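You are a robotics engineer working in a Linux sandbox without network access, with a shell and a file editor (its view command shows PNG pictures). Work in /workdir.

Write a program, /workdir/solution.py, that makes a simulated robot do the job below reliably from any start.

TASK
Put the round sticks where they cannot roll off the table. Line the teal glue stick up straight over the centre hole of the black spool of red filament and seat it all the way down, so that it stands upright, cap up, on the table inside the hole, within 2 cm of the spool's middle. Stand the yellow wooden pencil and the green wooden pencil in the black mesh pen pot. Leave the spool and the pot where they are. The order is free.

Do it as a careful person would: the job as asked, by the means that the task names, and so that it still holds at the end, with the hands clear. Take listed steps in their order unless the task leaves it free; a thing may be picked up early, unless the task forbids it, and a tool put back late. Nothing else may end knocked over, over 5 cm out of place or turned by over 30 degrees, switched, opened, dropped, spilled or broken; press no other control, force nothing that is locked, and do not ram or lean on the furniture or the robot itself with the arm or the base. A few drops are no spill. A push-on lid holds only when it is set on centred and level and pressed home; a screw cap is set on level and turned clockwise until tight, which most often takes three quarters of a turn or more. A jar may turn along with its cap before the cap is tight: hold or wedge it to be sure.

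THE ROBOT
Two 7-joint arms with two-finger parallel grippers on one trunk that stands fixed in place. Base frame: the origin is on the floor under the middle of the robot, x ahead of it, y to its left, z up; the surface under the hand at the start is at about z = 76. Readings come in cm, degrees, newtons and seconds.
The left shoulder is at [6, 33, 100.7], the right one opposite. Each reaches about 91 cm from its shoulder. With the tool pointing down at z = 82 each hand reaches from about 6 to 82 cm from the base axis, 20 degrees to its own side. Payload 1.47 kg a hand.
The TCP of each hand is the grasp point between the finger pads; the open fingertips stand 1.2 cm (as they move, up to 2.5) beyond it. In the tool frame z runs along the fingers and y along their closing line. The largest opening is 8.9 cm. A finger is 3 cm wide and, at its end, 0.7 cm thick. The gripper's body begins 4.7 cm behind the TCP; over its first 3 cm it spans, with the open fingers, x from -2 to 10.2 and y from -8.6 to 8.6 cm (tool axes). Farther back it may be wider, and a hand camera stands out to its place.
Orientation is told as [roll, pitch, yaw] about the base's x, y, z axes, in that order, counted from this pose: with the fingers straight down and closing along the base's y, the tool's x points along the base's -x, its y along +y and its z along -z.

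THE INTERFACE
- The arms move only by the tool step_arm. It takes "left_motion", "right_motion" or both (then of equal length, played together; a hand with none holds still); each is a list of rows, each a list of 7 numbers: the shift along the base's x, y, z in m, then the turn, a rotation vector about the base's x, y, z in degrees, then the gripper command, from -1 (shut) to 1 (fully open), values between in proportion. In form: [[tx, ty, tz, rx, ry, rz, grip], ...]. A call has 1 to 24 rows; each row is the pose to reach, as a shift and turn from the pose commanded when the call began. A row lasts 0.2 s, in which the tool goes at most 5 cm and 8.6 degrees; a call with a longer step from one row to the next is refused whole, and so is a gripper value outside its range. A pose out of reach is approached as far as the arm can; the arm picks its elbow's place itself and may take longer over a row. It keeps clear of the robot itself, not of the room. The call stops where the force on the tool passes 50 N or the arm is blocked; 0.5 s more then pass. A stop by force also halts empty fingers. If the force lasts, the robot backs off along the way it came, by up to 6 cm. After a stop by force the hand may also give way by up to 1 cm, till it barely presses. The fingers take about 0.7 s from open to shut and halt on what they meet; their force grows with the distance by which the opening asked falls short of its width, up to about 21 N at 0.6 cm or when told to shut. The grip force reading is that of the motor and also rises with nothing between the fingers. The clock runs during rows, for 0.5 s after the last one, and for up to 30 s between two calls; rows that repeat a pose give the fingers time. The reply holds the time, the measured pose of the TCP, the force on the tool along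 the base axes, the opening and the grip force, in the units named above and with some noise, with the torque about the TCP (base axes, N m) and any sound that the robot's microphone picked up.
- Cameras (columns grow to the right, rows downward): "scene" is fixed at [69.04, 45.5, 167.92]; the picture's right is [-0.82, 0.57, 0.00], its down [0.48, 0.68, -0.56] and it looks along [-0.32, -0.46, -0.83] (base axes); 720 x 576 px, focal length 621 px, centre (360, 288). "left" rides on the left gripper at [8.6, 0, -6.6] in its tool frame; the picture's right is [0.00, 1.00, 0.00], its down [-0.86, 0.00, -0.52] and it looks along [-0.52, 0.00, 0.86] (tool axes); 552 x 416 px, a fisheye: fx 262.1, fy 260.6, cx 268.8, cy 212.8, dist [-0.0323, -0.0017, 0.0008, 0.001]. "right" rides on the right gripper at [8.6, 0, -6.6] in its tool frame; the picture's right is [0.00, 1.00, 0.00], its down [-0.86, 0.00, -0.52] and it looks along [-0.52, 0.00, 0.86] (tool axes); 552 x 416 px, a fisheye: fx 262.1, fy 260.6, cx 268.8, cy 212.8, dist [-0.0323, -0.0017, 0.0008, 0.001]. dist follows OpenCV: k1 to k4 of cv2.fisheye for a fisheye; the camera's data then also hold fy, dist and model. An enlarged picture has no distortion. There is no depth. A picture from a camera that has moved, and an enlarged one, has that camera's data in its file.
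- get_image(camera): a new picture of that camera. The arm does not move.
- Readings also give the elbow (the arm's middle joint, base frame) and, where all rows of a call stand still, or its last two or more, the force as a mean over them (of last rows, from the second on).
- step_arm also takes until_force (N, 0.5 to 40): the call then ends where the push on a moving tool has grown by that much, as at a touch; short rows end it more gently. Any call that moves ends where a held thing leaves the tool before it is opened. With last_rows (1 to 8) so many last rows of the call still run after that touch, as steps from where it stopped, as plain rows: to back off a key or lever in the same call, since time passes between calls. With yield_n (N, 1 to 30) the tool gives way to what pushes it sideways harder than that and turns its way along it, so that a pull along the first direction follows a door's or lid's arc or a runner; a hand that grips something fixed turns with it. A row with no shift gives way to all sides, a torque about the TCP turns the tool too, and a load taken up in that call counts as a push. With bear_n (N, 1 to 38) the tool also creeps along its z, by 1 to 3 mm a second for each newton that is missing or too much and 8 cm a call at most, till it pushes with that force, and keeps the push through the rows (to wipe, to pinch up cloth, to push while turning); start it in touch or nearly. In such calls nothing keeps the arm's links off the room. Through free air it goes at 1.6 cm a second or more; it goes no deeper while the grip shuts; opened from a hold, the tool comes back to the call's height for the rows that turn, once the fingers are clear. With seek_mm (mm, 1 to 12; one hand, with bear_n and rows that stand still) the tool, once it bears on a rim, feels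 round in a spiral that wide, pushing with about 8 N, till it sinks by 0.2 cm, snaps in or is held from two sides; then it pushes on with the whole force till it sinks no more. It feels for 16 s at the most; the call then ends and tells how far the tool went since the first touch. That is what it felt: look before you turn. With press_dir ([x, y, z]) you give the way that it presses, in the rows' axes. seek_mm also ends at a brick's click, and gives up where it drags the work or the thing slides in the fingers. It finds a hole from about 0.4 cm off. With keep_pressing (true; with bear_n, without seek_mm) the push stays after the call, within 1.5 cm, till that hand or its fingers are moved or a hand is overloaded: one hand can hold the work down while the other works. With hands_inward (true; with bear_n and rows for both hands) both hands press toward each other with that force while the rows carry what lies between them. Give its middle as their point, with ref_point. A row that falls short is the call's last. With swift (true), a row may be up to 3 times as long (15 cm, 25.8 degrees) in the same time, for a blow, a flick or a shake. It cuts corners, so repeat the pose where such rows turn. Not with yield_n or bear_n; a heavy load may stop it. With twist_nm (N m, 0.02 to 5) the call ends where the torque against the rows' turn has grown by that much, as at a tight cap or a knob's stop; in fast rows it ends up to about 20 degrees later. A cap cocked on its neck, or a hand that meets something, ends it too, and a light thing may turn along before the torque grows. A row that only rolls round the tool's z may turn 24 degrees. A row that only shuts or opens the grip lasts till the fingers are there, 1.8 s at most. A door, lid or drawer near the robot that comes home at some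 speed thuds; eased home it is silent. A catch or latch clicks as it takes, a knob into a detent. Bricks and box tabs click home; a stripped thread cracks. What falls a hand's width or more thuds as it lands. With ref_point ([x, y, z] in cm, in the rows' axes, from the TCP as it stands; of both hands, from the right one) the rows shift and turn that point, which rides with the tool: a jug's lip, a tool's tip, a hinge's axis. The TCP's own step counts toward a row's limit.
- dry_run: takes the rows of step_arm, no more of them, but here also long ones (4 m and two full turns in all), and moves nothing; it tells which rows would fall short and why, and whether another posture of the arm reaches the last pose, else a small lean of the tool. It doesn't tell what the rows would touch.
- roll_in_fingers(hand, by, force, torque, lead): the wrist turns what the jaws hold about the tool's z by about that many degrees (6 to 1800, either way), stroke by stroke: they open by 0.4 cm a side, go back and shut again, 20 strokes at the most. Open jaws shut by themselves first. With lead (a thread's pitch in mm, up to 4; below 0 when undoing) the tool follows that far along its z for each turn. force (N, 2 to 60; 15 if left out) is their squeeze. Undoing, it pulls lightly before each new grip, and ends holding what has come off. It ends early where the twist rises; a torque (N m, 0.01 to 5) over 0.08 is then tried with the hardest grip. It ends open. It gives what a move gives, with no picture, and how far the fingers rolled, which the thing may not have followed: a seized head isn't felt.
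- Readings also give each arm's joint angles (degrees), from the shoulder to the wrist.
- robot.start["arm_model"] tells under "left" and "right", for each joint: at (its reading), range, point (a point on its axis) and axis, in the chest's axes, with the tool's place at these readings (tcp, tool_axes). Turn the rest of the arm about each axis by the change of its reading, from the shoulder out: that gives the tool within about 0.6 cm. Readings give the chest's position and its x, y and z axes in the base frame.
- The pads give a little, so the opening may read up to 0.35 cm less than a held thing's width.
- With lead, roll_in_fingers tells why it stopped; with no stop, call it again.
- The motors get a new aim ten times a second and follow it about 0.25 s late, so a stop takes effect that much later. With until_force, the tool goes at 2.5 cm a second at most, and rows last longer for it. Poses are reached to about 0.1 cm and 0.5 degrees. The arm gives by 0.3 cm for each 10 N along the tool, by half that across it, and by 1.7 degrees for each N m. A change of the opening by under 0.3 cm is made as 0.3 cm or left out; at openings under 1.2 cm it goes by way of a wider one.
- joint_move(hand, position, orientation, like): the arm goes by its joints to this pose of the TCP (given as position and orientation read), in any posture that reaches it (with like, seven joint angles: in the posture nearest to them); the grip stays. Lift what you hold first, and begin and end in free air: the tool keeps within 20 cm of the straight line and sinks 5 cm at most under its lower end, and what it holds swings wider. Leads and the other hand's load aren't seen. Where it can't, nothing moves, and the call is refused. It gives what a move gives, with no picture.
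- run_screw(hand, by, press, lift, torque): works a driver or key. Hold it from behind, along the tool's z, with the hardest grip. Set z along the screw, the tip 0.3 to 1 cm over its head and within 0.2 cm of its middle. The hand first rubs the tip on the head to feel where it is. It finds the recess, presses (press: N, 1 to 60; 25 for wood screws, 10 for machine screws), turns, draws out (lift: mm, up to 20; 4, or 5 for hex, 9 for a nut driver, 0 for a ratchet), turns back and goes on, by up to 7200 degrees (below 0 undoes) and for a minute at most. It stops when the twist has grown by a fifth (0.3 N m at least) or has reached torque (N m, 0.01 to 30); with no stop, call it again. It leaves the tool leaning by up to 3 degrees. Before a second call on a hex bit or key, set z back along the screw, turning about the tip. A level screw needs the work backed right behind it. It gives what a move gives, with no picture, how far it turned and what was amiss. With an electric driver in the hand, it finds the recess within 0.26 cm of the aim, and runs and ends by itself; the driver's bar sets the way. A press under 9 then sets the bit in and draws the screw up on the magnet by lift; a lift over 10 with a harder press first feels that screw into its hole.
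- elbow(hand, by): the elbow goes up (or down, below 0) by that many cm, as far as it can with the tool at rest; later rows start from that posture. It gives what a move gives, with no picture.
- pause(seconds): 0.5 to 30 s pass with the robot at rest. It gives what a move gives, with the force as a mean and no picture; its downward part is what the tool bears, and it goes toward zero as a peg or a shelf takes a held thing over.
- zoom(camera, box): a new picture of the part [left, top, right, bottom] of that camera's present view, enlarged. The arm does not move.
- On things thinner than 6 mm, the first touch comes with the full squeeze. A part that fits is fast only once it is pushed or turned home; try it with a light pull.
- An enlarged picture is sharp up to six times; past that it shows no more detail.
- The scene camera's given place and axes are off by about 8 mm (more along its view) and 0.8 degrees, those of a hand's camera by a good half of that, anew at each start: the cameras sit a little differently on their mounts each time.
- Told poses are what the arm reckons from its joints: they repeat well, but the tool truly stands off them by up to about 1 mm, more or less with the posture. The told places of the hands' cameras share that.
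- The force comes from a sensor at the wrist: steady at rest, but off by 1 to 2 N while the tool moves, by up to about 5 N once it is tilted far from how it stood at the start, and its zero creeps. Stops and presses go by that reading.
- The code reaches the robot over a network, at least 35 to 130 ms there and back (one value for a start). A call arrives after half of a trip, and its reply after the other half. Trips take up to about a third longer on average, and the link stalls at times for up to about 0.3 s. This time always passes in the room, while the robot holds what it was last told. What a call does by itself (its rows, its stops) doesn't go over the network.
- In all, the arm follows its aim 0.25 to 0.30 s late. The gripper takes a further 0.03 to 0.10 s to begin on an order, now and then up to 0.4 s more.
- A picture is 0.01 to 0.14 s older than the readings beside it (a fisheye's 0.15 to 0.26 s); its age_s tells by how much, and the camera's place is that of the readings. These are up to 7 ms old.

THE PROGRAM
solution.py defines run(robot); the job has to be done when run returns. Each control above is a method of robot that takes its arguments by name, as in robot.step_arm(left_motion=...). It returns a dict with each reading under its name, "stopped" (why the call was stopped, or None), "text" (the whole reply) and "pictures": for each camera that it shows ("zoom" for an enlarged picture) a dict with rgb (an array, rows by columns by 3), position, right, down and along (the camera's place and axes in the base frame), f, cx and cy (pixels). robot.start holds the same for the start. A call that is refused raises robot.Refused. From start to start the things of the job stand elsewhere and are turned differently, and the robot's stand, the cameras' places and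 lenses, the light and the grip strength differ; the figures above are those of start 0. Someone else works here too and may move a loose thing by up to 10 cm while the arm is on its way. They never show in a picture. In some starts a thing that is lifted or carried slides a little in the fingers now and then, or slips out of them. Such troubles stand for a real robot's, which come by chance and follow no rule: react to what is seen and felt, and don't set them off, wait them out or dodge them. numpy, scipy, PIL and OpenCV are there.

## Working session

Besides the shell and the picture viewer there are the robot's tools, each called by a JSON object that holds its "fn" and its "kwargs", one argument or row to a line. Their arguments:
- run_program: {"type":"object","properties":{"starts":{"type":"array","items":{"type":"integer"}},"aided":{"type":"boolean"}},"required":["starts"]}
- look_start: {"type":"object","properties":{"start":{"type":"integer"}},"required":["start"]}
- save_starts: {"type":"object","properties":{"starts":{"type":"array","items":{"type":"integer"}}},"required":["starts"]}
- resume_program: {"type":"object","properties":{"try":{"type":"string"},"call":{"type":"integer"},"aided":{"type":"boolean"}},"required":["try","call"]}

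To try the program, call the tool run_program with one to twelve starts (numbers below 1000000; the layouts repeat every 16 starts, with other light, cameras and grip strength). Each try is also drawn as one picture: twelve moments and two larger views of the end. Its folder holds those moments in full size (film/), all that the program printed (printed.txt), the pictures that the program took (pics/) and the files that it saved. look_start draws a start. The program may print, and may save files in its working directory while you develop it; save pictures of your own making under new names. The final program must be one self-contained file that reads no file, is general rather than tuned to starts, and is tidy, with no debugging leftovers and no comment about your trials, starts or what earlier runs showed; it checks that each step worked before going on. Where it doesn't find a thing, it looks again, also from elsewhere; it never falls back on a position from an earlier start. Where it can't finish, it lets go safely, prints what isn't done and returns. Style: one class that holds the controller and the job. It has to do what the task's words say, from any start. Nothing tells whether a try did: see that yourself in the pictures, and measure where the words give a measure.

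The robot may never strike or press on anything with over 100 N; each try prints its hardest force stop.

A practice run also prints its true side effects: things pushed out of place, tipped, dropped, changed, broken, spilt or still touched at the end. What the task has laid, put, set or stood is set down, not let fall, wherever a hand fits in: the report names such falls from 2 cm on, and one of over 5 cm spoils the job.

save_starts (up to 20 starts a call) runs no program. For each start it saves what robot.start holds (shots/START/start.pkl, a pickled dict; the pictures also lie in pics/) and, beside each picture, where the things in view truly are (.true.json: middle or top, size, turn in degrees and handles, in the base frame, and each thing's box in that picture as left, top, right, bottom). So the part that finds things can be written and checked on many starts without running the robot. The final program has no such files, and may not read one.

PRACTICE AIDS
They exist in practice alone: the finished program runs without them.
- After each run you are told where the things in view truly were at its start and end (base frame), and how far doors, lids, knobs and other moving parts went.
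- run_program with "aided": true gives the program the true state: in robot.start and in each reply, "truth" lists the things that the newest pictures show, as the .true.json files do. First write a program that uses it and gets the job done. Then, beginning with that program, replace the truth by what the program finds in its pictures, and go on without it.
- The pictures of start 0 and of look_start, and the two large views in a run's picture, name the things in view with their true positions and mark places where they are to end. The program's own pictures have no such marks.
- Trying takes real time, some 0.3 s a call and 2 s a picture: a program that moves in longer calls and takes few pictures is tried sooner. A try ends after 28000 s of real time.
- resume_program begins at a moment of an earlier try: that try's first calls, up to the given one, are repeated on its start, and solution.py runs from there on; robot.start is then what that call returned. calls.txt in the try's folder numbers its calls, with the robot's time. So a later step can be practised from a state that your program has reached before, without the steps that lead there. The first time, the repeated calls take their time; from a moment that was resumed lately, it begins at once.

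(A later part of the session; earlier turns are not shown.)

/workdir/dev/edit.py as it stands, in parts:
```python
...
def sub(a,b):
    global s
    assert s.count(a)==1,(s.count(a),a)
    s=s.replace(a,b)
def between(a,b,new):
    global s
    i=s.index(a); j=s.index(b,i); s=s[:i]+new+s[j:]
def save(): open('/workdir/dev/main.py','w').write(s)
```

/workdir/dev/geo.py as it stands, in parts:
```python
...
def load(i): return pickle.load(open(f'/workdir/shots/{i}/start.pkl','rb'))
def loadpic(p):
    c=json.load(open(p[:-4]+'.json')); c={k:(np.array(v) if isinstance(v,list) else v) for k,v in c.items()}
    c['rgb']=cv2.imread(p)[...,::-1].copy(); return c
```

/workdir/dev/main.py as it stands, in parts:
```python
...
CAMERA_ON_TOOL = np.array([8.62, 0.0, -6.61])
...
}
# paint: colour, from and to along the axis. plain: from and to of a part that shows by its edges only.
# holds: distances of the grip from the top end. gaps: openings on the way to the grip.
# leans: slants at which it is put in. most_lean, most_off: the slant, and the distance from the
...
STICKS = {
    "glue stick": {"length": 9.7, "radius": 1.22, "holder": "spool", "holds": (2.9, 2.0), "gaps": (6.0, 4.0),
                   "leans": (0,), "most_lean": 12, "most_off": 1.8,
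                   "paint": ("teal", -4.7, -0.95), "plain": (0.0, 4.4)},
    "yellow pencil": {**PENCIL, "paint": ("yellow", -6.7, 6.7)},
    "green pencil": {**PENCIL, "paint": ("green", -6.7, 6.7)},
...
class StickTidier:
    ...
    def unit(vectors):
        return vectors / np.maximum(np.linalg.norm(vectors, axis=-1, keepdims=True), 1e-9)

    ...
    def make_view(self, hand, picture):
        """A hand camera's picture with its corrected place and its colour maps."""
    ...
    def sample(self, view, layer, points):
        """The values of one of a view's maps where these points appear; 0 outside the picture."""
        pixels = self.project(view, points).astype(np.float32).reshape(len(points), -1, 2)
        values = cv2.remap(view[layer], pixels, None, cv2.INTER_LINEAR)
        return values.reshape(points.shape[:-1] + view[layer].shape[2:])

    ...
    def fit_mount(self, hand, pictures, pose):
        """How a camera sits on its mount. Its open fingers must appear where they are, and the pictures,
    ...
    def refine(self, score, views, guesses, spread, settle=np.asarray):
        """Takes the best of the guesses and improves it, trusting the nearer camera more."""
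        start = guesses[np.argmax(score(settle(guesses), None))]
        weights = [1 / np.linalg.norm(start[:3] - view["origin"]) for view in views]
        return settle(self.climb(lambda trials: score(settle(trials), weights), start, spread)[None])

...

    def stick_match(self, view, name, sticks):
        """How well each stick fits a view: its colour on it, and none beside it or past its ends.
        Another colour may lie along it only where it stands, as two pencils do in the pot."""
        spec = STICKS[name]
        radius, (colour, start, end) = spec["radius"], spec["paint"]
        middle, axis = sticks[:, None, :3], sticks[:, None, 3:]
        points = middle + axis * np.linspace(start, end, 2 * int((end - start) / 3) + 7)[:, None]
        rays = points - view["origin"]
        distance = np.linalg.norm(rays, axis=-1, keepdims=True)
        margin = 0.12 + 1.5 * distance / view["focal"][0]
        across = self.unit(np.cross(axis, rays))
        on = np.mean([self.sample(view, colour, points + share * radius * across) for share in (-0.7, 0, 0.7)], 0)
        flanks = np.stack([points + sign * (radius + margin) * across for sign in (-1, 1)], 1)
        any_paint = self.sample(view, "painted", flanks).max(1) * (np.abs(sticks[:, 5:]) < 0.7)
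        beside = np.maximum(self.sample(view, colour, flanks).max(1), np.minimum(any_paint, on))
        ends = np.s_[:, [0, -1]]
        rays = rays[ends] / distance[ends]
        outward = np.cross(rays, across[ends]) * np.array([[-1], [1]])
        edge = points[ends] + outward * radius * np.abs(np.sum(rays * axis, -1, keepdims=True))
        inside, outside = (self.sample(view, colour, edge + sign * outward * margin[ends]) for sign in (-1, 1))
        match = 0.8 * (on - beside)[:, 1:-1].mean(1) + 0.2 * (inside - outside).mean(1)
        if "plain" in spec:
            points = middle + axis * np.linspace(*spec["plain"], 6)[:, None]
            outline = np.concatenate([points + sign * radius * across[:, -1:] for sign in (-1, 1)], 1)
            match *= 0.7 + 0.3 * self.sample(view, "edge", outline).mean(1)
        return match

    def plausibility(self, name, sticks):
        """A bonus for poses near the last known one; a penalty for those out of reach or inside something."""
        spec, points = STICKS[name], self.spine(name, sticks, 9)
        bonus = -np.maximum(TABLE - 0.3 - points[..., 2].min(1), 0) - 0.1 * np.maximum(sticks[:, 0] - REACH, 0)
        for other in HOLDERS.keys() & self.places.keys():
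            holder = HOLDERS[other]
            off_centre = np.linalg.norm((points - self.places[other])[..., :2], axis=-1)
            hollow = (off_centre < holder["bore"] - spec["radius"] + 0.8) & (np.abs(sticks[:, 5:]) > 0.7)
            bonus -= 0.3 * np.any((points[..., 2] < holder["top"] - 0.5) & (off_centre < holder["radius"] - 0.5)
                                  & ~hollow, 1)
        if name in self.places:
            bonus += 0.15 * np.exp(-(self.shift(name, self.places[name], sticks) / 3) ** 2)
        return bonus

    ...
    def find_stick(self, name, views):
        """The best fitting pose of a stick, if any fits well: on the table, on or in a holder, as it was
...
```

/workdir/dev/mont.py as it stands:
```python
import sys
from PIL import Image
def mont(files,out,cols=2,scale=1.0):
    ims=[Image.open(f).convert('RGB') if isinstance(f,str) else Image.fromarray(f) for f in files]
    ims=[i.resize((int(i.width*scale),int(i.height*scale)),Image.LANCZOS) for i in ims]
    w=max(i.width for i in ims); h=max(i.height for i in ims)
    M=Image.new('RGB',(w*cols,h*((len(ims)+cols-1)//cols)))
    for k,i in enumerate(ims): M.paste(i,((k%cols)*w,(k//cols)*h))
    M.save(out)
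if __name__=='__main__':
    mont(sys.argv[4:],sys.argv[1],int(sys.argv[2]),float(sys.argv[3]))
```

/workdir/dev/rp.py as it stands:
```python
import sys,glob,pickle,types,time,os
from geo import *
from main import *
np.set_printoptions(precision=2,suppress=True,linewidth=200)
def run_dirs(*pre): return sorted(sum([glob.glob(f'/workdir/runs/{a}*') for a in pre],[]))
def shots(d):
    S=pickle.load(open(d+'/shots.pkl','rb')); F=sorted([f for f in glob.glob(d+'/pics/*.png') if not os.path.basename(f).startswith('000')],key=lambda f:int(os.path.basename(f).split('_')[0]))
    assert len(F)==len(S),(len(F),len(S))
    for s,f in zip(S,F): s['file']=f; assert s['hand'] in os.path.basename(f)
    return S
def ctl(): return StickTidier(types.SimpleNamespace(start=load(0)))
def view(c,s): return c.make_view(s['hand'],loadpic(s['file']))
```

View /workdir/runs/025_start106/film.png

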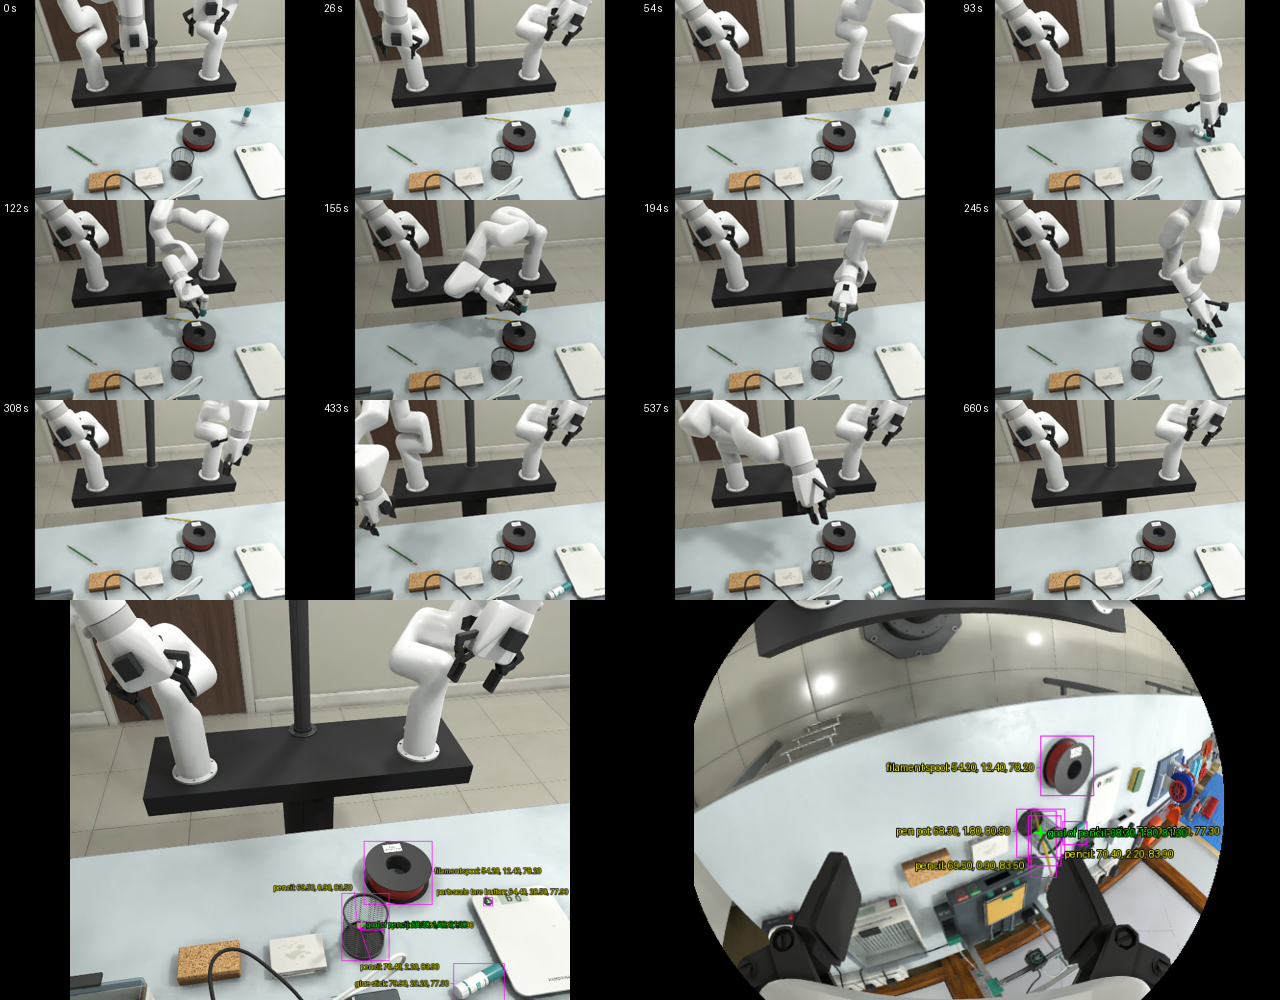

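```bash
cd /workdir/runs/025_start106; cp ../../solution.py ../../dev/main_v5.py; ls; ls pics | wc -l; cut -c1-150 calls.txt | sed -n 1,175p; cat ../../dev/pf.py
```

```text
calls.txt
film
film.png
pics
printed.txt
solution.py
318
1 0.8 s step_arm
2 3.0 s step_arm
3 3.8 s step_arm
4 6.1 s step_arm
5 8.3 s step_arm
6 9.4 s pause
7 9.4 s get_image
8 12.8 s step_arm
9 13.9 s pause
10 13.9 s get_image
11 16.9 s step_arm
12 18.0 s pause
13 18.0 s get_image
14 25.8 s step_arm
15 26.8 s pause
16 26.9 s get_image
17 30.3 s step_arm
18 31.3 s pause
19 31.4 s get_image
20 34.4 s step_arm
21 35.4 s pause
22 35.5 s get_image
23 40.0 s get_image
24 40.1 s get_image
25 48.8 s dry_run
26 49.3 s dry_run
27 52.9 s step_arm
28 54.1 s step_arm
29 54.1 s get_image
30 54.2 s get_image
31 59.2 s step_arm
32 59.2 s get_image
33 59.3 s get_image
34 62.3 s step_arm
35 62.4 s get_image
36 62.5 s get_image
37 65.1 s step_arm
38 66.2 s step_arm
39 67.0 s step_arm
40 67.1 s get_image
41 67.2 s get_image
42 69.1 s dry_run
43 71.8 s step_arm
44 73.0 s step_arm
45 74.2 s step_arm
46 75.3 s step_arm
47 79.2 s step_arm
48 79.2 s get_image
49 79.3 s get_image
50 82.7 s dry_run
51 83.3 s dry_run
52 86.7 s step_arm
53 87.9 s step_arm
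54 87.9 s get_image
55 88.0 s get_image
56 93.2 s step_arm
57 93.3 s get_image
58 93.4 s get_image
59 96.5 s step_arm
60 96.5 s get_image
61 96.7 s get_image
62 98.3 s step_arm
63 98.4 s get_image
64 98.5 s get_image
65 100.5 s step_arm
66 101.9 s step_arm
67 102.7 s step_arm
68 102.7 s get_image
69 102.8 s get_image
70 104.8 s dry_run
71 109.7 s step_arm
72 114.3 s step_arm
73 115.7 s step_arm
74 115.7 s get_image
75 115.8 s get_image
76 117.1 s dry_run
77 119.8 s step_arm
78 119.9 s get_image
79 120.0 s get_image
80 121.5 s dry_run
81 122.7 s step_arm
82 122.8 s get_image
83 122.9 s get_image
84 126.9 s step_arm
85 129.9 s step_arm
86 129.9 s get_image
87 130.0 s get_image
88 131.6 s step_arm
89 131.7 s get_image
90 131.8 s get_image
91 133.9 s dry_run
92 138.2 s step_arm
93 138.3 s get_image
94 138.4 s get_image
95 142.8 s step_arm
96 145.5 s step_arm
97 145.6 s get_image
98 145.7 s get_image
99 147.3 s step_arm
100 147.3 s get_image
101 147.4 s get_image
102 149.5 s dry_run
103 154.5 s step_arm
104 155.5 s step_arm
105 155.6 s get_image
106 155.7 s get_image
107 159.8 s step_arm
108 162.6 s step_arm
109 162.7 s get_image
110 162.9 s get_image
111 164.4 s step_arm
112 164.5 s get_image
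113 164.6 s get_image
114 166.8 s dry_run
115 172.0 s step_arm
116 174.6 s step_arm
117 174.6 s get_image
118 174.7 s get_image
119 178.7 s step_arm
120 181.7 s step_arm
121 181.7 s get_image
122 181.8 s get_image
123 183.3 s step_arm
124 183.4 s get_image
125 183.5 s get_image
126 185.4 s dry_run
127 189.8 s step_arm
128 189.8 s get_image
129 189.9 s get_image
130 193.8 s step_arm
131 196.6 s step_arm
132 196.7 s get_image
133 196.8 s get_image
134 198.3 s step_arm
135 198.3 s get_image
136 198.4 s get_image
137 200.0 s dry_run
138 204.9 s step_arm
139 207.2 s step_arm
140 210.2 s step_arm
141 211.4 s step_arm
142 212.6 s step_arm
143 214.3 s step_arm
144 215.5 s step_arm
145 218.5 s step_arm
146 223.9 s joint_move
147 224.0 s get_image
148 224.2 s get_image
149 227.0 s dry_run
150 227.6 s dry_run
151 232.2 s step_arm
152 236.8 s step_arm
153 239.1 s step_arm
154 240.1 s step_arm
155 240.2 s get_image
156 240.2 s get_image
157 245.2 s step_arm
158 245.3 s get_image
159 245.4 s get_image
160 248.3 s step_arm
161 248.4 s get_image
162 248.5 s get_image
163 250.7 s step_arm
164 251.9 s step_arm
165 252.7 s step_arm
166 252.7 s get_image
167 252.8 s get_image
168 254.2 s dry_run
169 258.7 s step_arm
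170 259.9 s step_arm
171 261.1 s step_arm
172 262.0 s step_arm
173 266.7 s step_arm
174 271.3 s step_arm
175 275.4 s step_arm
import sys,subprocess
from rp import *
files=[]
for a in sys.argv[3:]:
    r,ks=a.split(':'); S=shots(run_dirs(r)[0])
    for k in ks.split(','): files+=[S[int(k)-2]['file'],S[int(k)-1]['file']]
subprocess.run(['python3','mont.py','/tmp/m.png',sys.argv[1],sys.argv[2]]+files)
```

```bash
cd /workdir/runs/025_start106; ls film; ls pics | sed -n 1,70p | tr '\n' ' '; cat ../../dev/mont.py
```

```text
00_0s.png
01_26s.png
02_54s.png
03_93s.png
04_122s.png
05_155s.png
06_194s.png
07_245s.png
08_308s.png
09_433s.png
10_537s.png
11_660s.png
000_left.json 000_left.png 000_right.json 000_right.png 000_scene.json 000_scene.png 008_left.json 008_left.png 012_left.json 012_left.png 016_left.json 016_left.png 020_right.json 020_right.png 024_right.json 024_right.png 027_right.json 027_right.png 028_left.json 028_left.png 030_right.json 030_right.png 037_left.json 037_left.png 038_right.json 038_right.png 041_left.json 041_left.png 042_right.json 042_right.png 044_left.json 044_left.png 045_right.json 045_right.png 050_left.json 050_left.png 051_right.json 051_right.png 060_left.json 060_left.png 061_right.json 061_right.png 067_left.json 067_left.png 068_right.json 068_right.png 071_left.json 071_left.png 072_right.json 072_right.png 074_left.json 074_left.png 075_right.json 075_right.png 078_left.json 078_left.png 079_right.json 079_right.png 083_left.json 083_left.png 084_right.json 084_right.png 091_left.json 091_left.png 092_right.json 092_right.png 095_left.json 095_left.png 096_right.json 096_right.png import sys
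from PIL import Image
def mont(files,out,cols=2,scale=1.0):
    ims=[Image.open(f).convert('RGB') if isinstance(f,str) else Image.fromarray(f) for f in files]
    ims=[i.resize((int(i.width*scale),int(i.height*scale)),Image.LANCZOS) for i in ims]
    w=max(i.width for i in ims); h=max(i.height for i in ims)
    M=Image.new('RGB',(w*cols,h*((len(ims)+cols-1)//cols)))
    for k,i in enumerate(ims): M.paste(i,((k%cols)*w,(k//cols)*h))
    M.save(out)
if __name__=='__main__':
    mont(sys.argv[4:],sys.argv[1],int(sys.argv[2]),float(sys.argv[3]))
```

```bash
cd /workdir/runs/025_start106; python3 ../../dev/mont.py /tmp/m.png 3 0.85 pics/060_left.png pics/067_left.png pics/071_left.png pics/074_left.png pics/078_left.png pics/083_left.png pics/091_left.png film/03_93s.png film/04_122s.png
```

```text
(no output)
```

View /tmp/m.png

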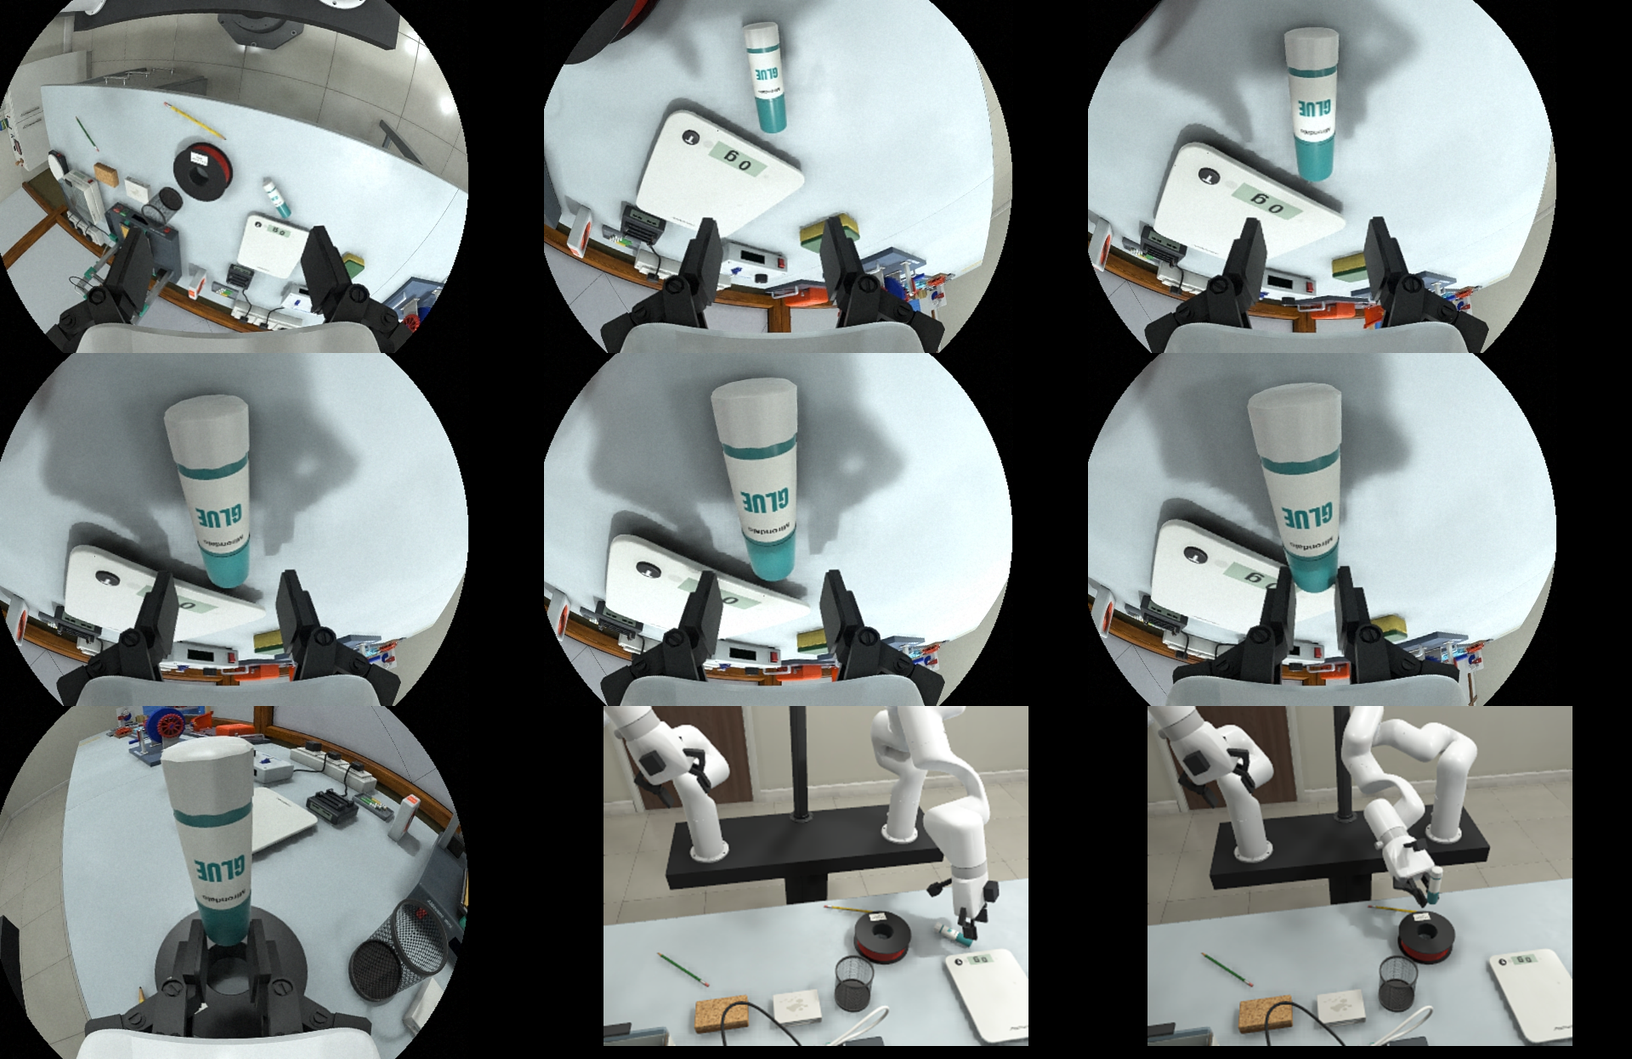

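```bash
cd /workdir/runs/025_start106; ls pics/*left.png | sed 's/pics.//;s/_left.png//' | tr '\n' ' '; cut -c1-150 calls.txt | sed -n 175,215p | tr '\n' ';'; echo; cut -c1-150 calls.txt | sed -n 325,380p | tr '\n' ';'
```

```text
000 008 012 016 028 037 041 044 050 060 067 071 074 078 083 091 095 100 105 108 113 117 121 127 131 135 141 146 149 153 158 161 175 184 188 191 196 209 212 217 221 226 230 234 239 243 248 255 259 262 267 272 278 284 291 301 304 307 312 324 334 337 340 345 351 356 363 369 378 385 388 392 397 401 405 409 414 418 422 175 275.4 s step_arm;176 280.1 s joint_move;177 280.2 s get_image;178 280.3 s get_image;179 284.8 s step_arm;180 284.8 s get_image;181 284.9 s get_image;182 289.6 s step_arm;183 292.4 s step_arm;184 292.5 s get_image;185 292.6 s get_image;186 297.4 s step_arm;187 300.4 s step_arm;188 300.4 s get_image;189 300.5 s get_image;190 305.1 s step_arm;191 307.9 s step_arm;192 308.0 s get_image;193 308.1 s get_image;194 312.4 s step_arm;195 315.0 s step_arm;196 315.1 s get_image;197 315.1 s get_image;198 319.3 s step_arm;199 322.5 s step_arm;200 322.5 s get_image;201 322.6 s get_image;202 327.7 s step_arm;203 330.9 s step_arm;204 331.0 s get_image;205 331.1 s get_image;206 336.2 s step_arm;207 340.0 s step_arm;208 340.1 s get_image;209 340.2 s get_image;210 345.7 s step_arm;211 349.5 s step_arm;212 349.5 s get_image;213 349.6 s get_image;214 355.5 s step_arm;215 355.6 s dry_run;
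325 553.6 s get_image;326 553.7 s get_image;327 555.7 s dry_run;328 555.9 s dry_run;329 560.5 s step_arm;330 565.1 s step_arm;331 567.1 s step_arm;332 568.2 s step_arm;333 568.3 s get_image;334 568.4 s get_image;335 570.8 s step_arm;336 572.0 s step_arm;337 576.8 s step_arm;338 581.3 s step_arm;339 583.3 s step_arm;340 583.4 s get_image;341 583.5 s get_image;342 588.2 s step_arm;343 588.2 s get_image;344 588.3 s get_image;345 593.3 s step_arm;346 596.1 s step_arm;347 596.2 s get_image;348 596.3 s get_image;349 600.6 s step_arm;350 603.6 s step_arm;351 603.6 s get_image;352 603.7 s get_image;353 608.2 s step_arm;354 611.0 s step_arm;355 611.0 s get_image;356 611.1 s get_image;357 615.4 s step_arm;358 618.2 s step_arm;359 618.2 s get_image;360 618.3 s get_image;361 622.1 s step_arm;362 625.3 s step_arm;363 625.4 s get_image;364 625.5 s get_image;365 629.9 s step_arm;366 633.1 s step_arm;367 633.2 s get_image;368 633.2 s get_image;369 638.0 s step_arm;370 641.8 s step_arm;371 641.9 s get_image;372 641.9 s get_image;373 647.1 s step_arm;374 651.3 s step_arm;375 651.4 s get_image;376 651.4 s get_image;377 653.8 s step_arm;378 657.5 s step_arm;379 658.3 s step_arm;380 659.5 s step_arm;
```

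```bash
cd /workdir/runs/025_start106; python3 ../../dev/mont.py /tmp/m.png 4 0.7 pics/175_left.png pics/184_left.png pics/188_left.png pics/191_left.png pics/196_left.png pics/209_left.png pics/212_left.png pics/230_left.png pics/369_left.png pics/378_left.png pics/385_left.png pics/405_left.png
```

```text
(no output)
```

View /tmp/m.png

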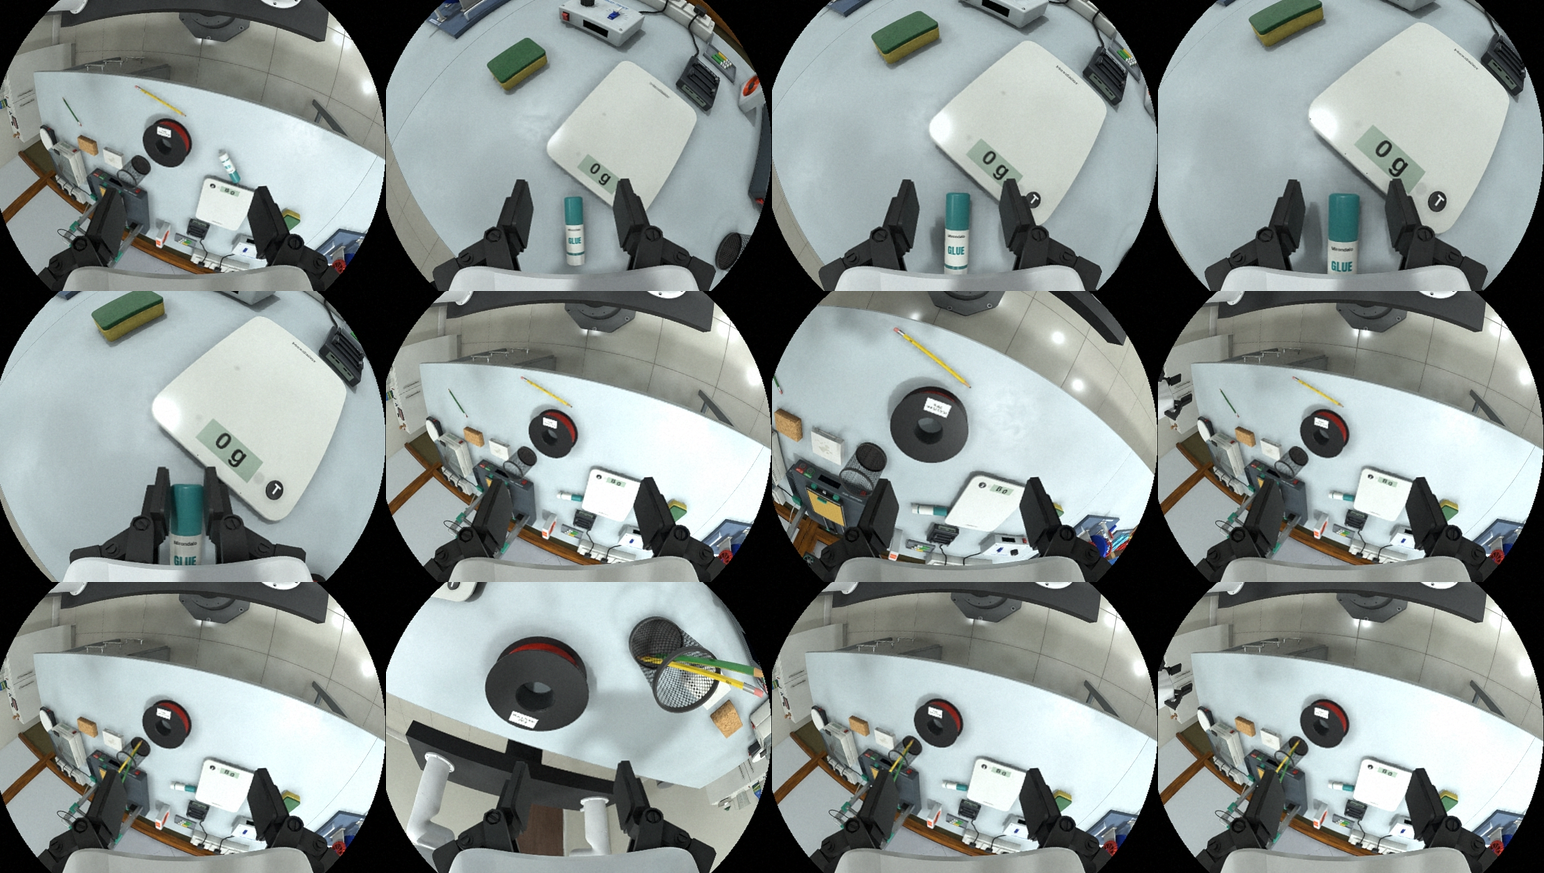

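```bash
cd /workdir/dev; cat rp.py; cat t_obs.py; cat ../runs/025_start106/pics/078_left.json; cat force.py force2.py
```

```text
import sys,glob,pickle,types,time,os
from geo import *
from main import *
np.set_printoptions(precision=2,suppress=True,linewidth=200)
def run_dirs(*pre): return sorted(sum([glob.glob(f'/workdir/runs/{a}*') for a in pre],[]))
def shots(d):
    S=pickle.load(open(d+'/shots.pkl','rb')); F=sorted([f for f in glob.glob(d+'/pics/*.png') if not os.path.basename(f).startswith('000')],key=lambda f:int(os.path.basename(f).split('_')[0]))
    assert len(F)==len(S),(len(F),len(S))
    for s,f in zip(S,F): s['file']=f; assert s['hand'] in os.path.basename(f)
    return S
def ctl(): return StickTidier(types.SimpleNamespace(start=load(0)))
def view(c,s): return c.make_view(s['hand'],loadpic(s['file']))
# replays observe on recorded pairs with its own running memory and lists errors against truth
from rp import *
import multiprocessing as mp, collections
TN = {'spool': 'filament spool', 'pot': 'pen pot', 'glue stick': 'glue stick', 'yellow pencil': 'pencil', 'green pencil': 'pencil'}
def one(d):
    S=shots(d); c=ctl(); out=[]; held=None; known={}
    S=[s for s in S if s['mount'].any()]
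    for k in range(0,len(S)-1,2):
        a,b=S[k],S[k+1]
        for s in (a,b): c.mount_error[s['hand']]=s['mount']
        V=[view(c,s) for s in (a,b)]; L=a['load'] and a['load']['name']
        if held and not L and a['ranges'].get(held)==np.inf: c.places[held],c.ranges[held]=a['places'][held],np.inf
        held=L; old=dict(c.places)
        seen=c.observe([n for n in THINGS if n!=L],V); T=a['truth']+b['truth']
        for n in THINGS:
            if n==L: continue
            ts=[t for t in T if t['name']==TN[n] and 'centre' in t]
            if n not in seen: out.append((d[-10:],k,n,'unseen',0,0,0,0)); continue
            p=c.places[n]
            if not ts or p is old.get(n): continue
            t=min(ts,key=lambda t:np.linalg.norm(np.array(t['centre'])-p[:3])); e=p[:3]-t['centre']
            if n in HOLDERS: e[2]=0
            if 'pencil' in n and abs(p[5])<.3: e=e-p[3:]*np.clip(e@p[3:],-1.3,1.3)
            mt=c.holder_match if n in HOLDERS else c.stick_match
            out.append((d[-10:],k,n,'IN' if n in STICKS and c.in_place(n) else 'out',np.linalg.norm(e),round(c.ranges[n]),np.round([mt(v,n,p[None])[0] for v in V],2),np.round(p,1),np.round(e,1)))
    return out
if __name__=='__main__':
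    with mp.Pool(2) as P: R=sum(P.map(one,run_dirs(*sys.argv[1:])),[])
    g=collections.defaultdict(list)
    for r in R: g[r[2],r[3]].append(r[4])
    print('; '.join(f'{k[0][:3]} {k[1]} n{len(v)} m{np.median(v):.2f} x{max(v):.2f}' for k,v in sorted(g.items())))
    for r in R:
        if r[4]>0.9: print(*r)
{"position": [51.56, 27.5, 83.82], "right": [-0.6635, 0.7481, -0.0083], "down": [0.4651, 0.4212, 0.7786], "along": [0.586, 0.5128, -0.6274], "f": 262.1, "cx": 268.8, "cy": 212.8, "fy": 260.6, "dist": [-0.0323, -0.0017, 0.0008, 0.001], "model": "fisheye", "age_s": 0.177}

# ---------------- forced slips
class Forced(Dbg):
    def __init__(s, robot):
        super().__init__(robot); s.rng = np.random.default_rng(); s.left = dict(FORCE); s.where = {}
    def drop(s, hand, why):
        n = s.load['name']; s.left[n[:3]] -= 1; s.log('TEST drop', n, why, np.round(s.pose(hand), 1))
        s.grip[hand] = 0.2 if 'glue' in n else -0.5; s.command(s.robot.step_arm, **s.motion(hand, np.array([s.pose(hand)] * 2)))
        if 'glue' in n and s.pose(hand)[2] < 93: s.move(hand, s.above(s.pose(hand), 3))
        s.set_gap(hand, 0)
        raise RuntimeError('forced slip')
    def travel(s, hand, goal):
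        n = s.load and s.load['name']
        if n and s.grip[hand] == -1 and s.left.get(n[:3], 0) > 0:
            P = s.between([s.pose(hand), *s.route(s.pose(hand), goal, s.gap(hand), s.load)], 4.3, 7.0, eased=True)
            k = s.rng.integers(int(SHARE[0] * len(P)), int(SHARE[1] * len(P))) + 1; s.play(hand, P[:k])
            if 'glue' in n: s.move(hand, s.pose(hand) + np.r_[s.rng.normal(size=2) * .6, 0, 0, s.rng.choice([-1, 1]) * s.rng.uniform(8, 20), 0])
            s.drop(hand, f'{k}/{len(P)}')
        super().travel(hand, goal)
Dbg = Forced


# ---------------- forced drops on or against the holders
class Forced(Dbg):
    def __init__(s, robot):
        super().__init__(robot); s.rng = np.random.default_rng(); s.left = dict(FORCE)
    def put_in(s, hand, name):
        if s.left.get(name[:3]):
            where, lo, hi, z = s.left.pop(name[:3])
            s.move(hand, s.above(s.pose(hand), 7)); p = s.pose(hand)
            for _ in range(20):
                g = p.copy(); g[4] = s.slant(s.load['held']) - 90 + s.rng.uniform(0, 10); g[5] += s.rng.uniform(-30, 30)
                g[:3] += s.places[where] + s.heading(s.rng.uniform(0, 360)) * s.rng.uniform(lo, hi) + z * UP - s.carried(g[None], s.load['held'])[0, :3]
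                if s.hand_heights(g[None], 1).min() > 1 and s.hand_room(g[None], 1, s.obstacles([name]))[0] > .5 and s.stick_room(name, s.carried(g[None], s.load['held']), s.obstacles([name]))[0] > .3 and s.reachable(hand, s.route(p, g, 1, s.load)):
                    s.travel(hand, g); s.log('TEST drop', name, np.round(g, 1))
                    s.set_gap(hand, 4); s.move(hand, s.above(s.pose(hand), 4)); s.set_gap(hand, 0)
                    raise RuntimeError('forced slip')
        super().put_in(hand, name)
Dbg = Forced
```

```bash
cd /workdir/dev; cat > t_dirset.py <<'E'
from rp import *
out=[]
for d in run_dirs('0'):
    if not os.path.exists(d+'/shots.pkl'): continue
    try: S=[s for s in shots(d) if s['mount'].any()]
    except Exception as e: continue
    for k in range(0,len(S)-1,2):
        a,b=S[k],S[k+1]
        if a['load'] and a['load']['name']=='glue stick': continue
        ts=[t for t in (a['truth'] or [])+(b['truth'] or []) if t['name']=='glue stick' and 'centre' in t]
        if ts and ts[0]['foot_top_z'][1]-ts[0]['foot_top_z'][0]<4 and ts[0]['centre'][2]>76:
            out.append((d,k,a,b,ts[0]))
pickle.dump(out,open('/tmp/dirset.pkl','wb'))
import collections
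print(len(out),collections.Counter(o[0][-12:] for o in out)); print(out[0][4])
E
python3 t_dirset.py
cat > v_tmp.py <<'E'
from rp import *
c=ctl(); d='/workdir/runs/025_start106/pics/'
def pose_of(p):
    A=np.array([p['right'],p['down'],p['along']]); M=np.array([[0,1,0],[-.856,0,-.517],[-.517,0,.856]]); T=A.T@M
    e=Rotation.from_matrix(T*[-1,1,-1]).as_euler('xyz',degrees=True); return np.r_[np.array(p['position'])-T@CAMERA_ON_TOOL,e]
for h,ks in (('left',('008','012','016')),('right',('020','024','027'))):
    P=[loadpic(f'{d}{k}_{h}.png') for k in ks]; c.mount_error[h]=c.fit_mount(h,P,pose_of(P[-1])); print(c.mount_error[h],pose_of(P[-1]))
pickle.dump(c.mount_error,open('/tmp/m106.pkl','wb'))
for a,b in (('071','072'),('078','079'),('184','185')):
    V=[c.make_view('left',loadpic(f'{d}{a}_left.png')),c.make_view('right',loadpic(f'{d}{b}_right.png'))]
    s=c.find_stick('glue stick',V); print(s)
    if s[3]>0: s=np.r_[s[:3]-5.65*s[3:],-s[3:]]
    t=np.arange(-5.2,5.3,.2); pts=s[:3]+t[:,None]*s[3:]; r=V[0]['origin']-pts; r=c.unit(r-np.outer(r@s[3:],s[3:]))
    print(' '.join(f'{x:.1f}:{v:.1f}' for x,v in zip(t,c.sample(V[0],'teal',pts+1.22*r))))
E
python3 v_tmp.py
```

```text
64 Counter({'s/018_start2': 46, '/009_start13': 6, '/009_start12': 4, '/009_start14': 4, '/019_start10': 4})
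{'name': 'glue stick', 'centre': [47.9, 38.0, 77.3], 'size': [2.5, 2.4, 9.7], 'yaw': -179.0, 'tilt': 90, 'foot_top_z': [75.5, 79.0]}
[ 0.17 -0.49 -0.75  0.14  0.08 -0.99] [ 35.01  30.   111.98 -21.79  -0.13   8.11]
[-0.06  0.08  0.74 -0.14 -0.08 -0.37] [ 34.96 -29.98 112.03  21.89   0.06  -8.23]
[56.59 31.84 77.22 -0.71 -0.71  0.  ]
-5.2:0.0 -5.0:0.0 -4.8:0.0 -4.6:0.0 -4.4:0.0 -4.2:0.0 -4.0:0.0 -3.8:0.0 -3.6:0.0 -3.4:0.2 -3.2:1.0 -3.0:1.0 -2.8:1.0 -2.6:1.0 -2.4:1.0 -2.2:1.0 -2.0:1.0 -1.8:1.0 -1.6:1.0 -1.4:1.0 -1.2:1.0 -1.0:1.0 -0.8:1.0 -0.6:1.0 -0.4:1.0 -0.2:1.0 0.0:1.0 0.2:0.8 0.4:0.0 0.6:0.0 0.8:0.0 1.0:0.0 1.2:0.0 1.4:0.0 1.6:0.0 1.8:0.0 2.0:0.0 2.2:1.0 2.4:1.0 2.6:1.0 2.8:0.7 3.0:0.0 3.2:0.0 3.4:0.0 3.6:0.0 3.8:0.0 4.0:0.0 4.2:0.0 4.4:1.0 4.6:0.5 4.8:0.0 5.0:0.0 5.2:0.0
[57.26 32.52 77.22 -0.71 -0.7   0.  ]
-5.2:0.0 -5.0:0.0 -4.8:0.0 -4.6:0.0 -4.4:0.0 -4.2:0.0 -4.0:0.0 -3.8:0.0 -3.6:0.0 -3.4:0.0 -3.2:0.0 -3.0:0.0 -2.8:0.1 -2.6:0.7 -2.4:1.0 -2.2:1.0 -2.0:1.0 -1.8:1.0 -1.6:1.0 -1.4:1.0 -1.2:1.0 -1.0:1.0 -0.8:1.0 -0.6:1.0 -0.4:1.0 -0.2:1.0 0.0:1.0 0.2:1.0 0.4:1.0 0.6:1.0 0.8:1.0 1.0:1.0 1.2:0.0 1.4:0.0 1.6:0.0 1.8:0.0 2.0:0.0 2.2:0.0 2.4:0.0 2.6:0.0 2.8:0.0 3.0:0.0 3.2:0.0 3.4:0.0 3.6:0.0 3.8:0.0 4.0:0.0 4.2:0.0 4.4:0.0 4.6:0.0 4.8:0.0 5.0:0.0 5.2:1.0
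[56.61 31.9  77.22 -0.75 -0.66  0.  ]
-5.2:0.0 -5.0:0.0 -4.8:0.0 -4.6:0.9 -4.4:1.0 -4.2:1.0 -4.0:1.0 -3.8:1.0 -3.6:1.0 -3.4:1.0 -3.2:1.0 -3.0:1.0 -2.8:1.0 -2.6:1.0 -2.4:1.0 -2.2:1.0 -2.0:1.0 -1.8:1.0 -1.6:1.0 -1.4:1.0 -1.2:1.0 -1.0:1.0 -0.8:0.3 -0.6:0.0 -0.4:0.0 -0.2:0.0 0.0:0.0 0.2:0.0 0.4:0.0 0.6:0.0 0.8:0.0 1.0:0.0 1.2:0.6 1.4:0.6 1.6:0.7 1.8:0.1 2.0:0.0 2.2:0.0 2.4:0.0 2.6:0.0 2.8:0.0 3.0:0.0 3.2:0.1 3.4:1.0 3.6:0.0 3.8:0.0 4.0:0.0 4.2:0.0 4.4:0.0 4.6:0.0 4.8:0.0 5.0:0.0 5.2:0.0
```

```bash
cd /workdir/dev; cat > e_tmp.py <<'E'
from edit import *
between('''    def stick_match(self, view, name, sticks):''','''    def plausibility(self, name, sticks):''','''    def stick_match(self, view, name, sticks):
        """How well each stick fits a view: its colour on it, and none beside it or past its ends.
        Another colour may lie along it only where it stands, as two pencils do in the pot."""
        spec = STICKS[name]
        radius, (colour, start, end) = spec["radius"], spec["paint"]
        middle, axis = sticks[:, None, :3], sticks[:, None, 3:]
        points = middle + axis * np.linspace(start, end, 2 * int((end - start) / 3) + 7)[:, None]
        rays = points - view["origin"]
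        margin = 0.12 + 1.5 * np.linalg.norm(rays, axis=-1, keepdims=True) / view["focal"][0]
        rays = self.unit(rays)
        across, slope = self.unit(np.cross(axis, rays)), np.sum(rays * axis, -1, keepdims=True)
        near_side = points + 0.7 * radius * np.cross(axis, across) * (slope < 0)
        on = np.mean([self.sample(view, colour, near_side + share * radius * across) for share in (-0.7, 0, 0.7)], 0)
        flanks = np.stack([points + sign * (radius + margin) * across for sign in (-1, 1)], 1)
        any_paint = self.sample(view, "painted", flanks).max(1) * (np.abs(sticks[:, 5:]) < 0.7)
        beside = np.maximum(self.sample(view, colour, flanks).max(1), np.minimum(any_paint, on))
        ends = np.s_[:, [0, -1]]
        outward = np.cross(rays, across)[ends] * np.array([[-1], [1]])
        edge = points[ends] + outward * radius * np.stack([np.abs(slope[:, 0]), slope[:, -1]], 1)
        inside, outside = (self.sample(view, colour, edge + sign * outward * margin[ends]) for sign in (-1, 1))
        match = 0.8 * (on - beside)[:, 1:-1].mean(1) + 0.2 * (inside - outside).mean(1)
        return match * self.body_match(view, name, sticks) if "body" in spec else match

    def body_match(self, view, name, sticks):
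        """A factor for how well the glue stick's pale body shows: by its edges, and by the band round its foot."""
        spec, middle, axis = STICKS[name], sticks[:, None, :3], sticks[:, None, 3:]
        across = spec["radius"] * self.unit(np.cross(axis, middle - view["origin"]))
        points = middle + axis * np.linspace(*spec["body"], 6)[:, None]
        edges = self.sample(view, "edge", np.concatenate([points - across, points + across], 1)).mean(1)
        points = middle + axis * (spec["band"] + np.array([-0.9, -0.35, 0, 0.35, 0.9]))[:, None]
        arcs = np.array([self.sample(view, spec["paint"][0], points + np.sin(angle) * across
                                     + np.cos(angle) * np.cross(axis, across)) for angle in (-0.7, 0, 0.7)])
        return 0.7 + 0.3 * edges + 0.4 * np.mean(arcs[..., 1:4].max(2) - arcs[..., ::4].mean(2), 0)

''')
sub('''"paint": ("teal", -4.7, -0.95), "plain": (0.0, 4.4)},''','''"paint": ("teal", -4.7, -0.95), "body": (0.0, 4.4), "band": 3.3},''')
sub('''# paint: colour, from and to along the axis. plain: from and to of a part that shows by its edges only.
''','''# paint: colour, from and to along the axis. body: from and to of a pale part; band: a painted ring on it.
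''')
save()
E
cat edit.py; python3 e_tmp.py
cat > t_dir.py <<'E'
from rp import *
c=ctl(); G='glue stick'
def flip(s): return np.r_[s[:3]-5.65*s[3:],-s[3:]]
def best(V,s):
    sc=lambda st,w: np.average([c.stick_match(v,G,st) for v in V],0,w)
    return c.refine(sc,V,s[None],np.diag([.5,.5,0,.05,.05,0]),c.straightened)
def report(tag,V,t=None):
    c.places={};c.ranges={}
    s=c.find_stick(G,V)
    if s is None: print(tag,None); return
    o=best(V,flip(s)); 
    print(tag,s,'' if t is None else f'e{np.linalg.norm((s[:3]-t)):.1f}',[round(np.linalg.norm(v['origin']-s[:3])) for v in V],np.array([c.stick_match(v,G,s[None])[0] for v in V]),'flip',np.array([c.stick_match(v,G,o)[0] for v in V]))
d='/workdir/runs/025_start106/pics/'; c.mount_error=pickle.load(open('/tmp/m106.pkl','rb'))
F=sorted(os.listdir(d)); R=[f for f in F if f.endswith('right.png')]
for a in ('028','037','044','060','067','071','074','078','175','184','188','191'):
    b=[f for f in R if f>a][0]
    report(a,[c.make_view('left',loadpic(f'{d}{a}_left.png')),c.make_view('right',loadpic(d+b))])
D=pickle.load(open('/tmp/dirset.pkl','rb')); n=0
for d,k,a,b,t in D:
    if '018' in d:
        n+=1
        if n%5: continue
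    for s in (a,b): c.mount_error[s['hand']]=s['mount']
    report(f'{d[-10:]} {k}',[view(c,s) for s in (a,b)],t['centre'])
E
python3 t_dir.py
```

```text
s=open('/workdir/dev/main.py').read()
def sub(a,b):
    global s
    assert s.count(a)==1,(s.count(a),a)
    s=s.replace(a,b)
def between(a,b,new):
    global s
    i=s.index(a); j=s.index(b,i); s=s[:i]+new+s[j:]
def save(): open('/workdir/dev/main.py','w').write(s)
028 [49.13 35.31 80.85  0.    0.   -1.  ]  [45, 79] [0.9  0.93] flip [0.74 0.56]
037 [49.1  35.19 80.85  0.    0.   -1.  ]  [24, 79] [0.99 0.88] flip [0.67 0.53]
044 [49.11 35.22 80.85  0.    0.   -1.  ]  [15, 79] [1.03 0.85] flip [0.71 0.64]
060 [55.6  30.89 77.22 -0.72 -0.7   0.  ]  [51, 79] [0.98 0.62] flip [0.72 0.56]
067 [55.83 31.1  77.22 -0.73 -0.69  0.  ]  [18, 80] [1.26 0.62] flip [0.71 0.49]
071 [60.68 35.54 77.22  0.76  0.65  0.  ]  [18, 85] [0.72 0.57] flip [1.37 0.7 ]
074 [61.02 35.99 77.22  0.75  0.66  0.  ]  [16, 86] [0.74 0.63] flip [0.67 0.66]
078 [61.09 36.5  77.22  0.69  0.73  0.  ]  [16, 86] [0.73 0.64] flip [0.68 0.66]
175 [56.35 31.73 77.22 -0.76 -0.65  0.  ]  [52, 80] [0.98 0.64] flip [0.72 0.55]
184 [56.52 31.84 77.22 -0.74 -0.67  0.  ]  [26, 81] [1.37 0.69] flip [0.85 0.45]
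188 [56.55 31.95 77.22 -0.75 -0.66  0.  ]  [20, 81] [1.4  0.73] flip [0.83 0.47]
191 [56.56 31.97 77.22 -0.75 -0.66  0.  ]  [16, 81] [0.9 0.7] flip [0.84 0.46]
09_start12 10 [48.01 37.83 77.22 -0.04  1.    0.  ] e0.2 [47, 83] [1.13 0.91] flip [0.73 0.69]
09_start12 12 [48.11 37.93 77.22 -0.    1.    0.  ] e0.2 [21, 83] [1.19 0.89] flip [0.7  0.73]
09_start12 14 [48.09 38.04 77.22 -0.01  1.    0.  ] e0.2 [17, 83] [1.1  0.88] flip [0.73 0.73]
09_start12 16 [48.08 37.95 77.22 -0.02  1.    0.  ] e0.2 [15, 83] [0.96 0.91] flip [0.7  0.58]
09_start13 10 [47.56 51.17 77.22 -0.34 -0.94  0.  ] e0.5 [50, 95] [0.95 0.51] flip [0.55 0.22]
09_start13 12 [47.61 51.03 77.22 -0.36 -0.93  0.  ] e0.4 [41, 95] [0.94 0.48] flip [0.55 0.21]
09_start13 14 [47.48 51.13 77.22 -0.35 -0.94  0.  ] e0.4 [21, 95] [0.98 0.55] flip [0.65 0.17]
09_start13 16 [47.51 51.09 77.22 -0.34 -0.94  0.  ] e0.4 [21, 95] [1.01 0.53] flip [0.64 0.19]
09_start13 18 [47.54 51.09 77.22 -0.37 -0.93  0.  ] e0.4 [16, 95] [0.99 0.51] flip [0.64 0.18]
09_start13 20 [47.61 51.18 77.22 -0.36 -0.93  0.  ] e0.5 [14, 95] [0.92 0.47] flip [0.66 0.18]
09_start14 10 [51.27 19.89 77.22  0.04  1.    0.  ] e0.3 [51, 70] [0.99 0.94] flip [0.69 0.68]
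09_start14 12 [51.38 19.86 77.22  0.04  1.    0.  ] e0.2 [22, 70] [0.94 0.92] flip [0.66 0.72]
09_start14 14 [51.42 19.82 77.22  0.04  1.    0.  ] e0.2 [18, 70] [0.96 0.9 ] flip [0.68 0.82]
09_start14 16 [51.43 19.86 77.22  0.02  1.    0.  ] e0.2 [16, 70] [0.9  0.88] flip [0.68 0.7 ]
018_start2 18 [57.5  40.85 77.22 -0.66  0.75  0.  ] e10.0 [28, 88] [0.   0.94] flip [0.   0.91]
018_start2 28 [57.46 40.83 77.22 -0.67  0.74  0.  ] e9.9 [40, 88] [0.   0.92] flip [0.  0.9]
018_start2 38 [54.32 31.51 80.85  0.    0.   -1.  ] e1.7 [49, 36] [0.61 0.33] flip [0.3  0.46]
018_start2 48 [54.68 31.32 80.85  0.    0.   -1.  ] e2.0 [49, 56] [0.64 0.  ] flip [0.64 0.  ]
018_start2 58 [57.43 30.7  77.22 -0.73  0.68  0.  ] e6.2 [54, 41] [0.86 0.  ] flip [0.52 0.  ]
018_start2 68 [61.25 40.84 77.22  0.52  0.86  0.  ] e11.9 [55, 90] [0.   0.79] flip [0.   0.62]
018_start2 78 [57.15 39.54 77.22 -0.89  0.46  0.  ] e8.8 [52, 87] [0.   0.82] flip [0.   0.83]
018_start2 88 [57.2  39.61 77.22 -0.88  0.47  0.  ] e8.9 [52, 87] [0.   0.84] flip [0.  0.8]
018_start2 98 [57.52 39.92 77.22 -0.78  0.62  0.  ] e9.2 [52, 88] [0.   0.83] flip [0.   0.86]
19_start10 8 [48.52 26.1  77.22  0.27  0.96  0.  ] e0.3 [48, 74] [1.   0.81] flip [0.82 0.68]
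19_start10 10 [48.53 26.34 77.22  0.29  0.96  0.  ] e0.1 [22, 74] [0.96 0.75] flip [0.68 0.59]
19_start10 12 [48.6  26.26 77.22  0.25  0.97  0.  ] e0.2 [18, 74] [0.96 0.84] flip [0.71 0.74]
19_start10 14 [48.6  26.41 77.22  0.29  0.96  0.  ] e0.1 [16, 74] [0.88 0.55] flip [0.69 0.59]
```

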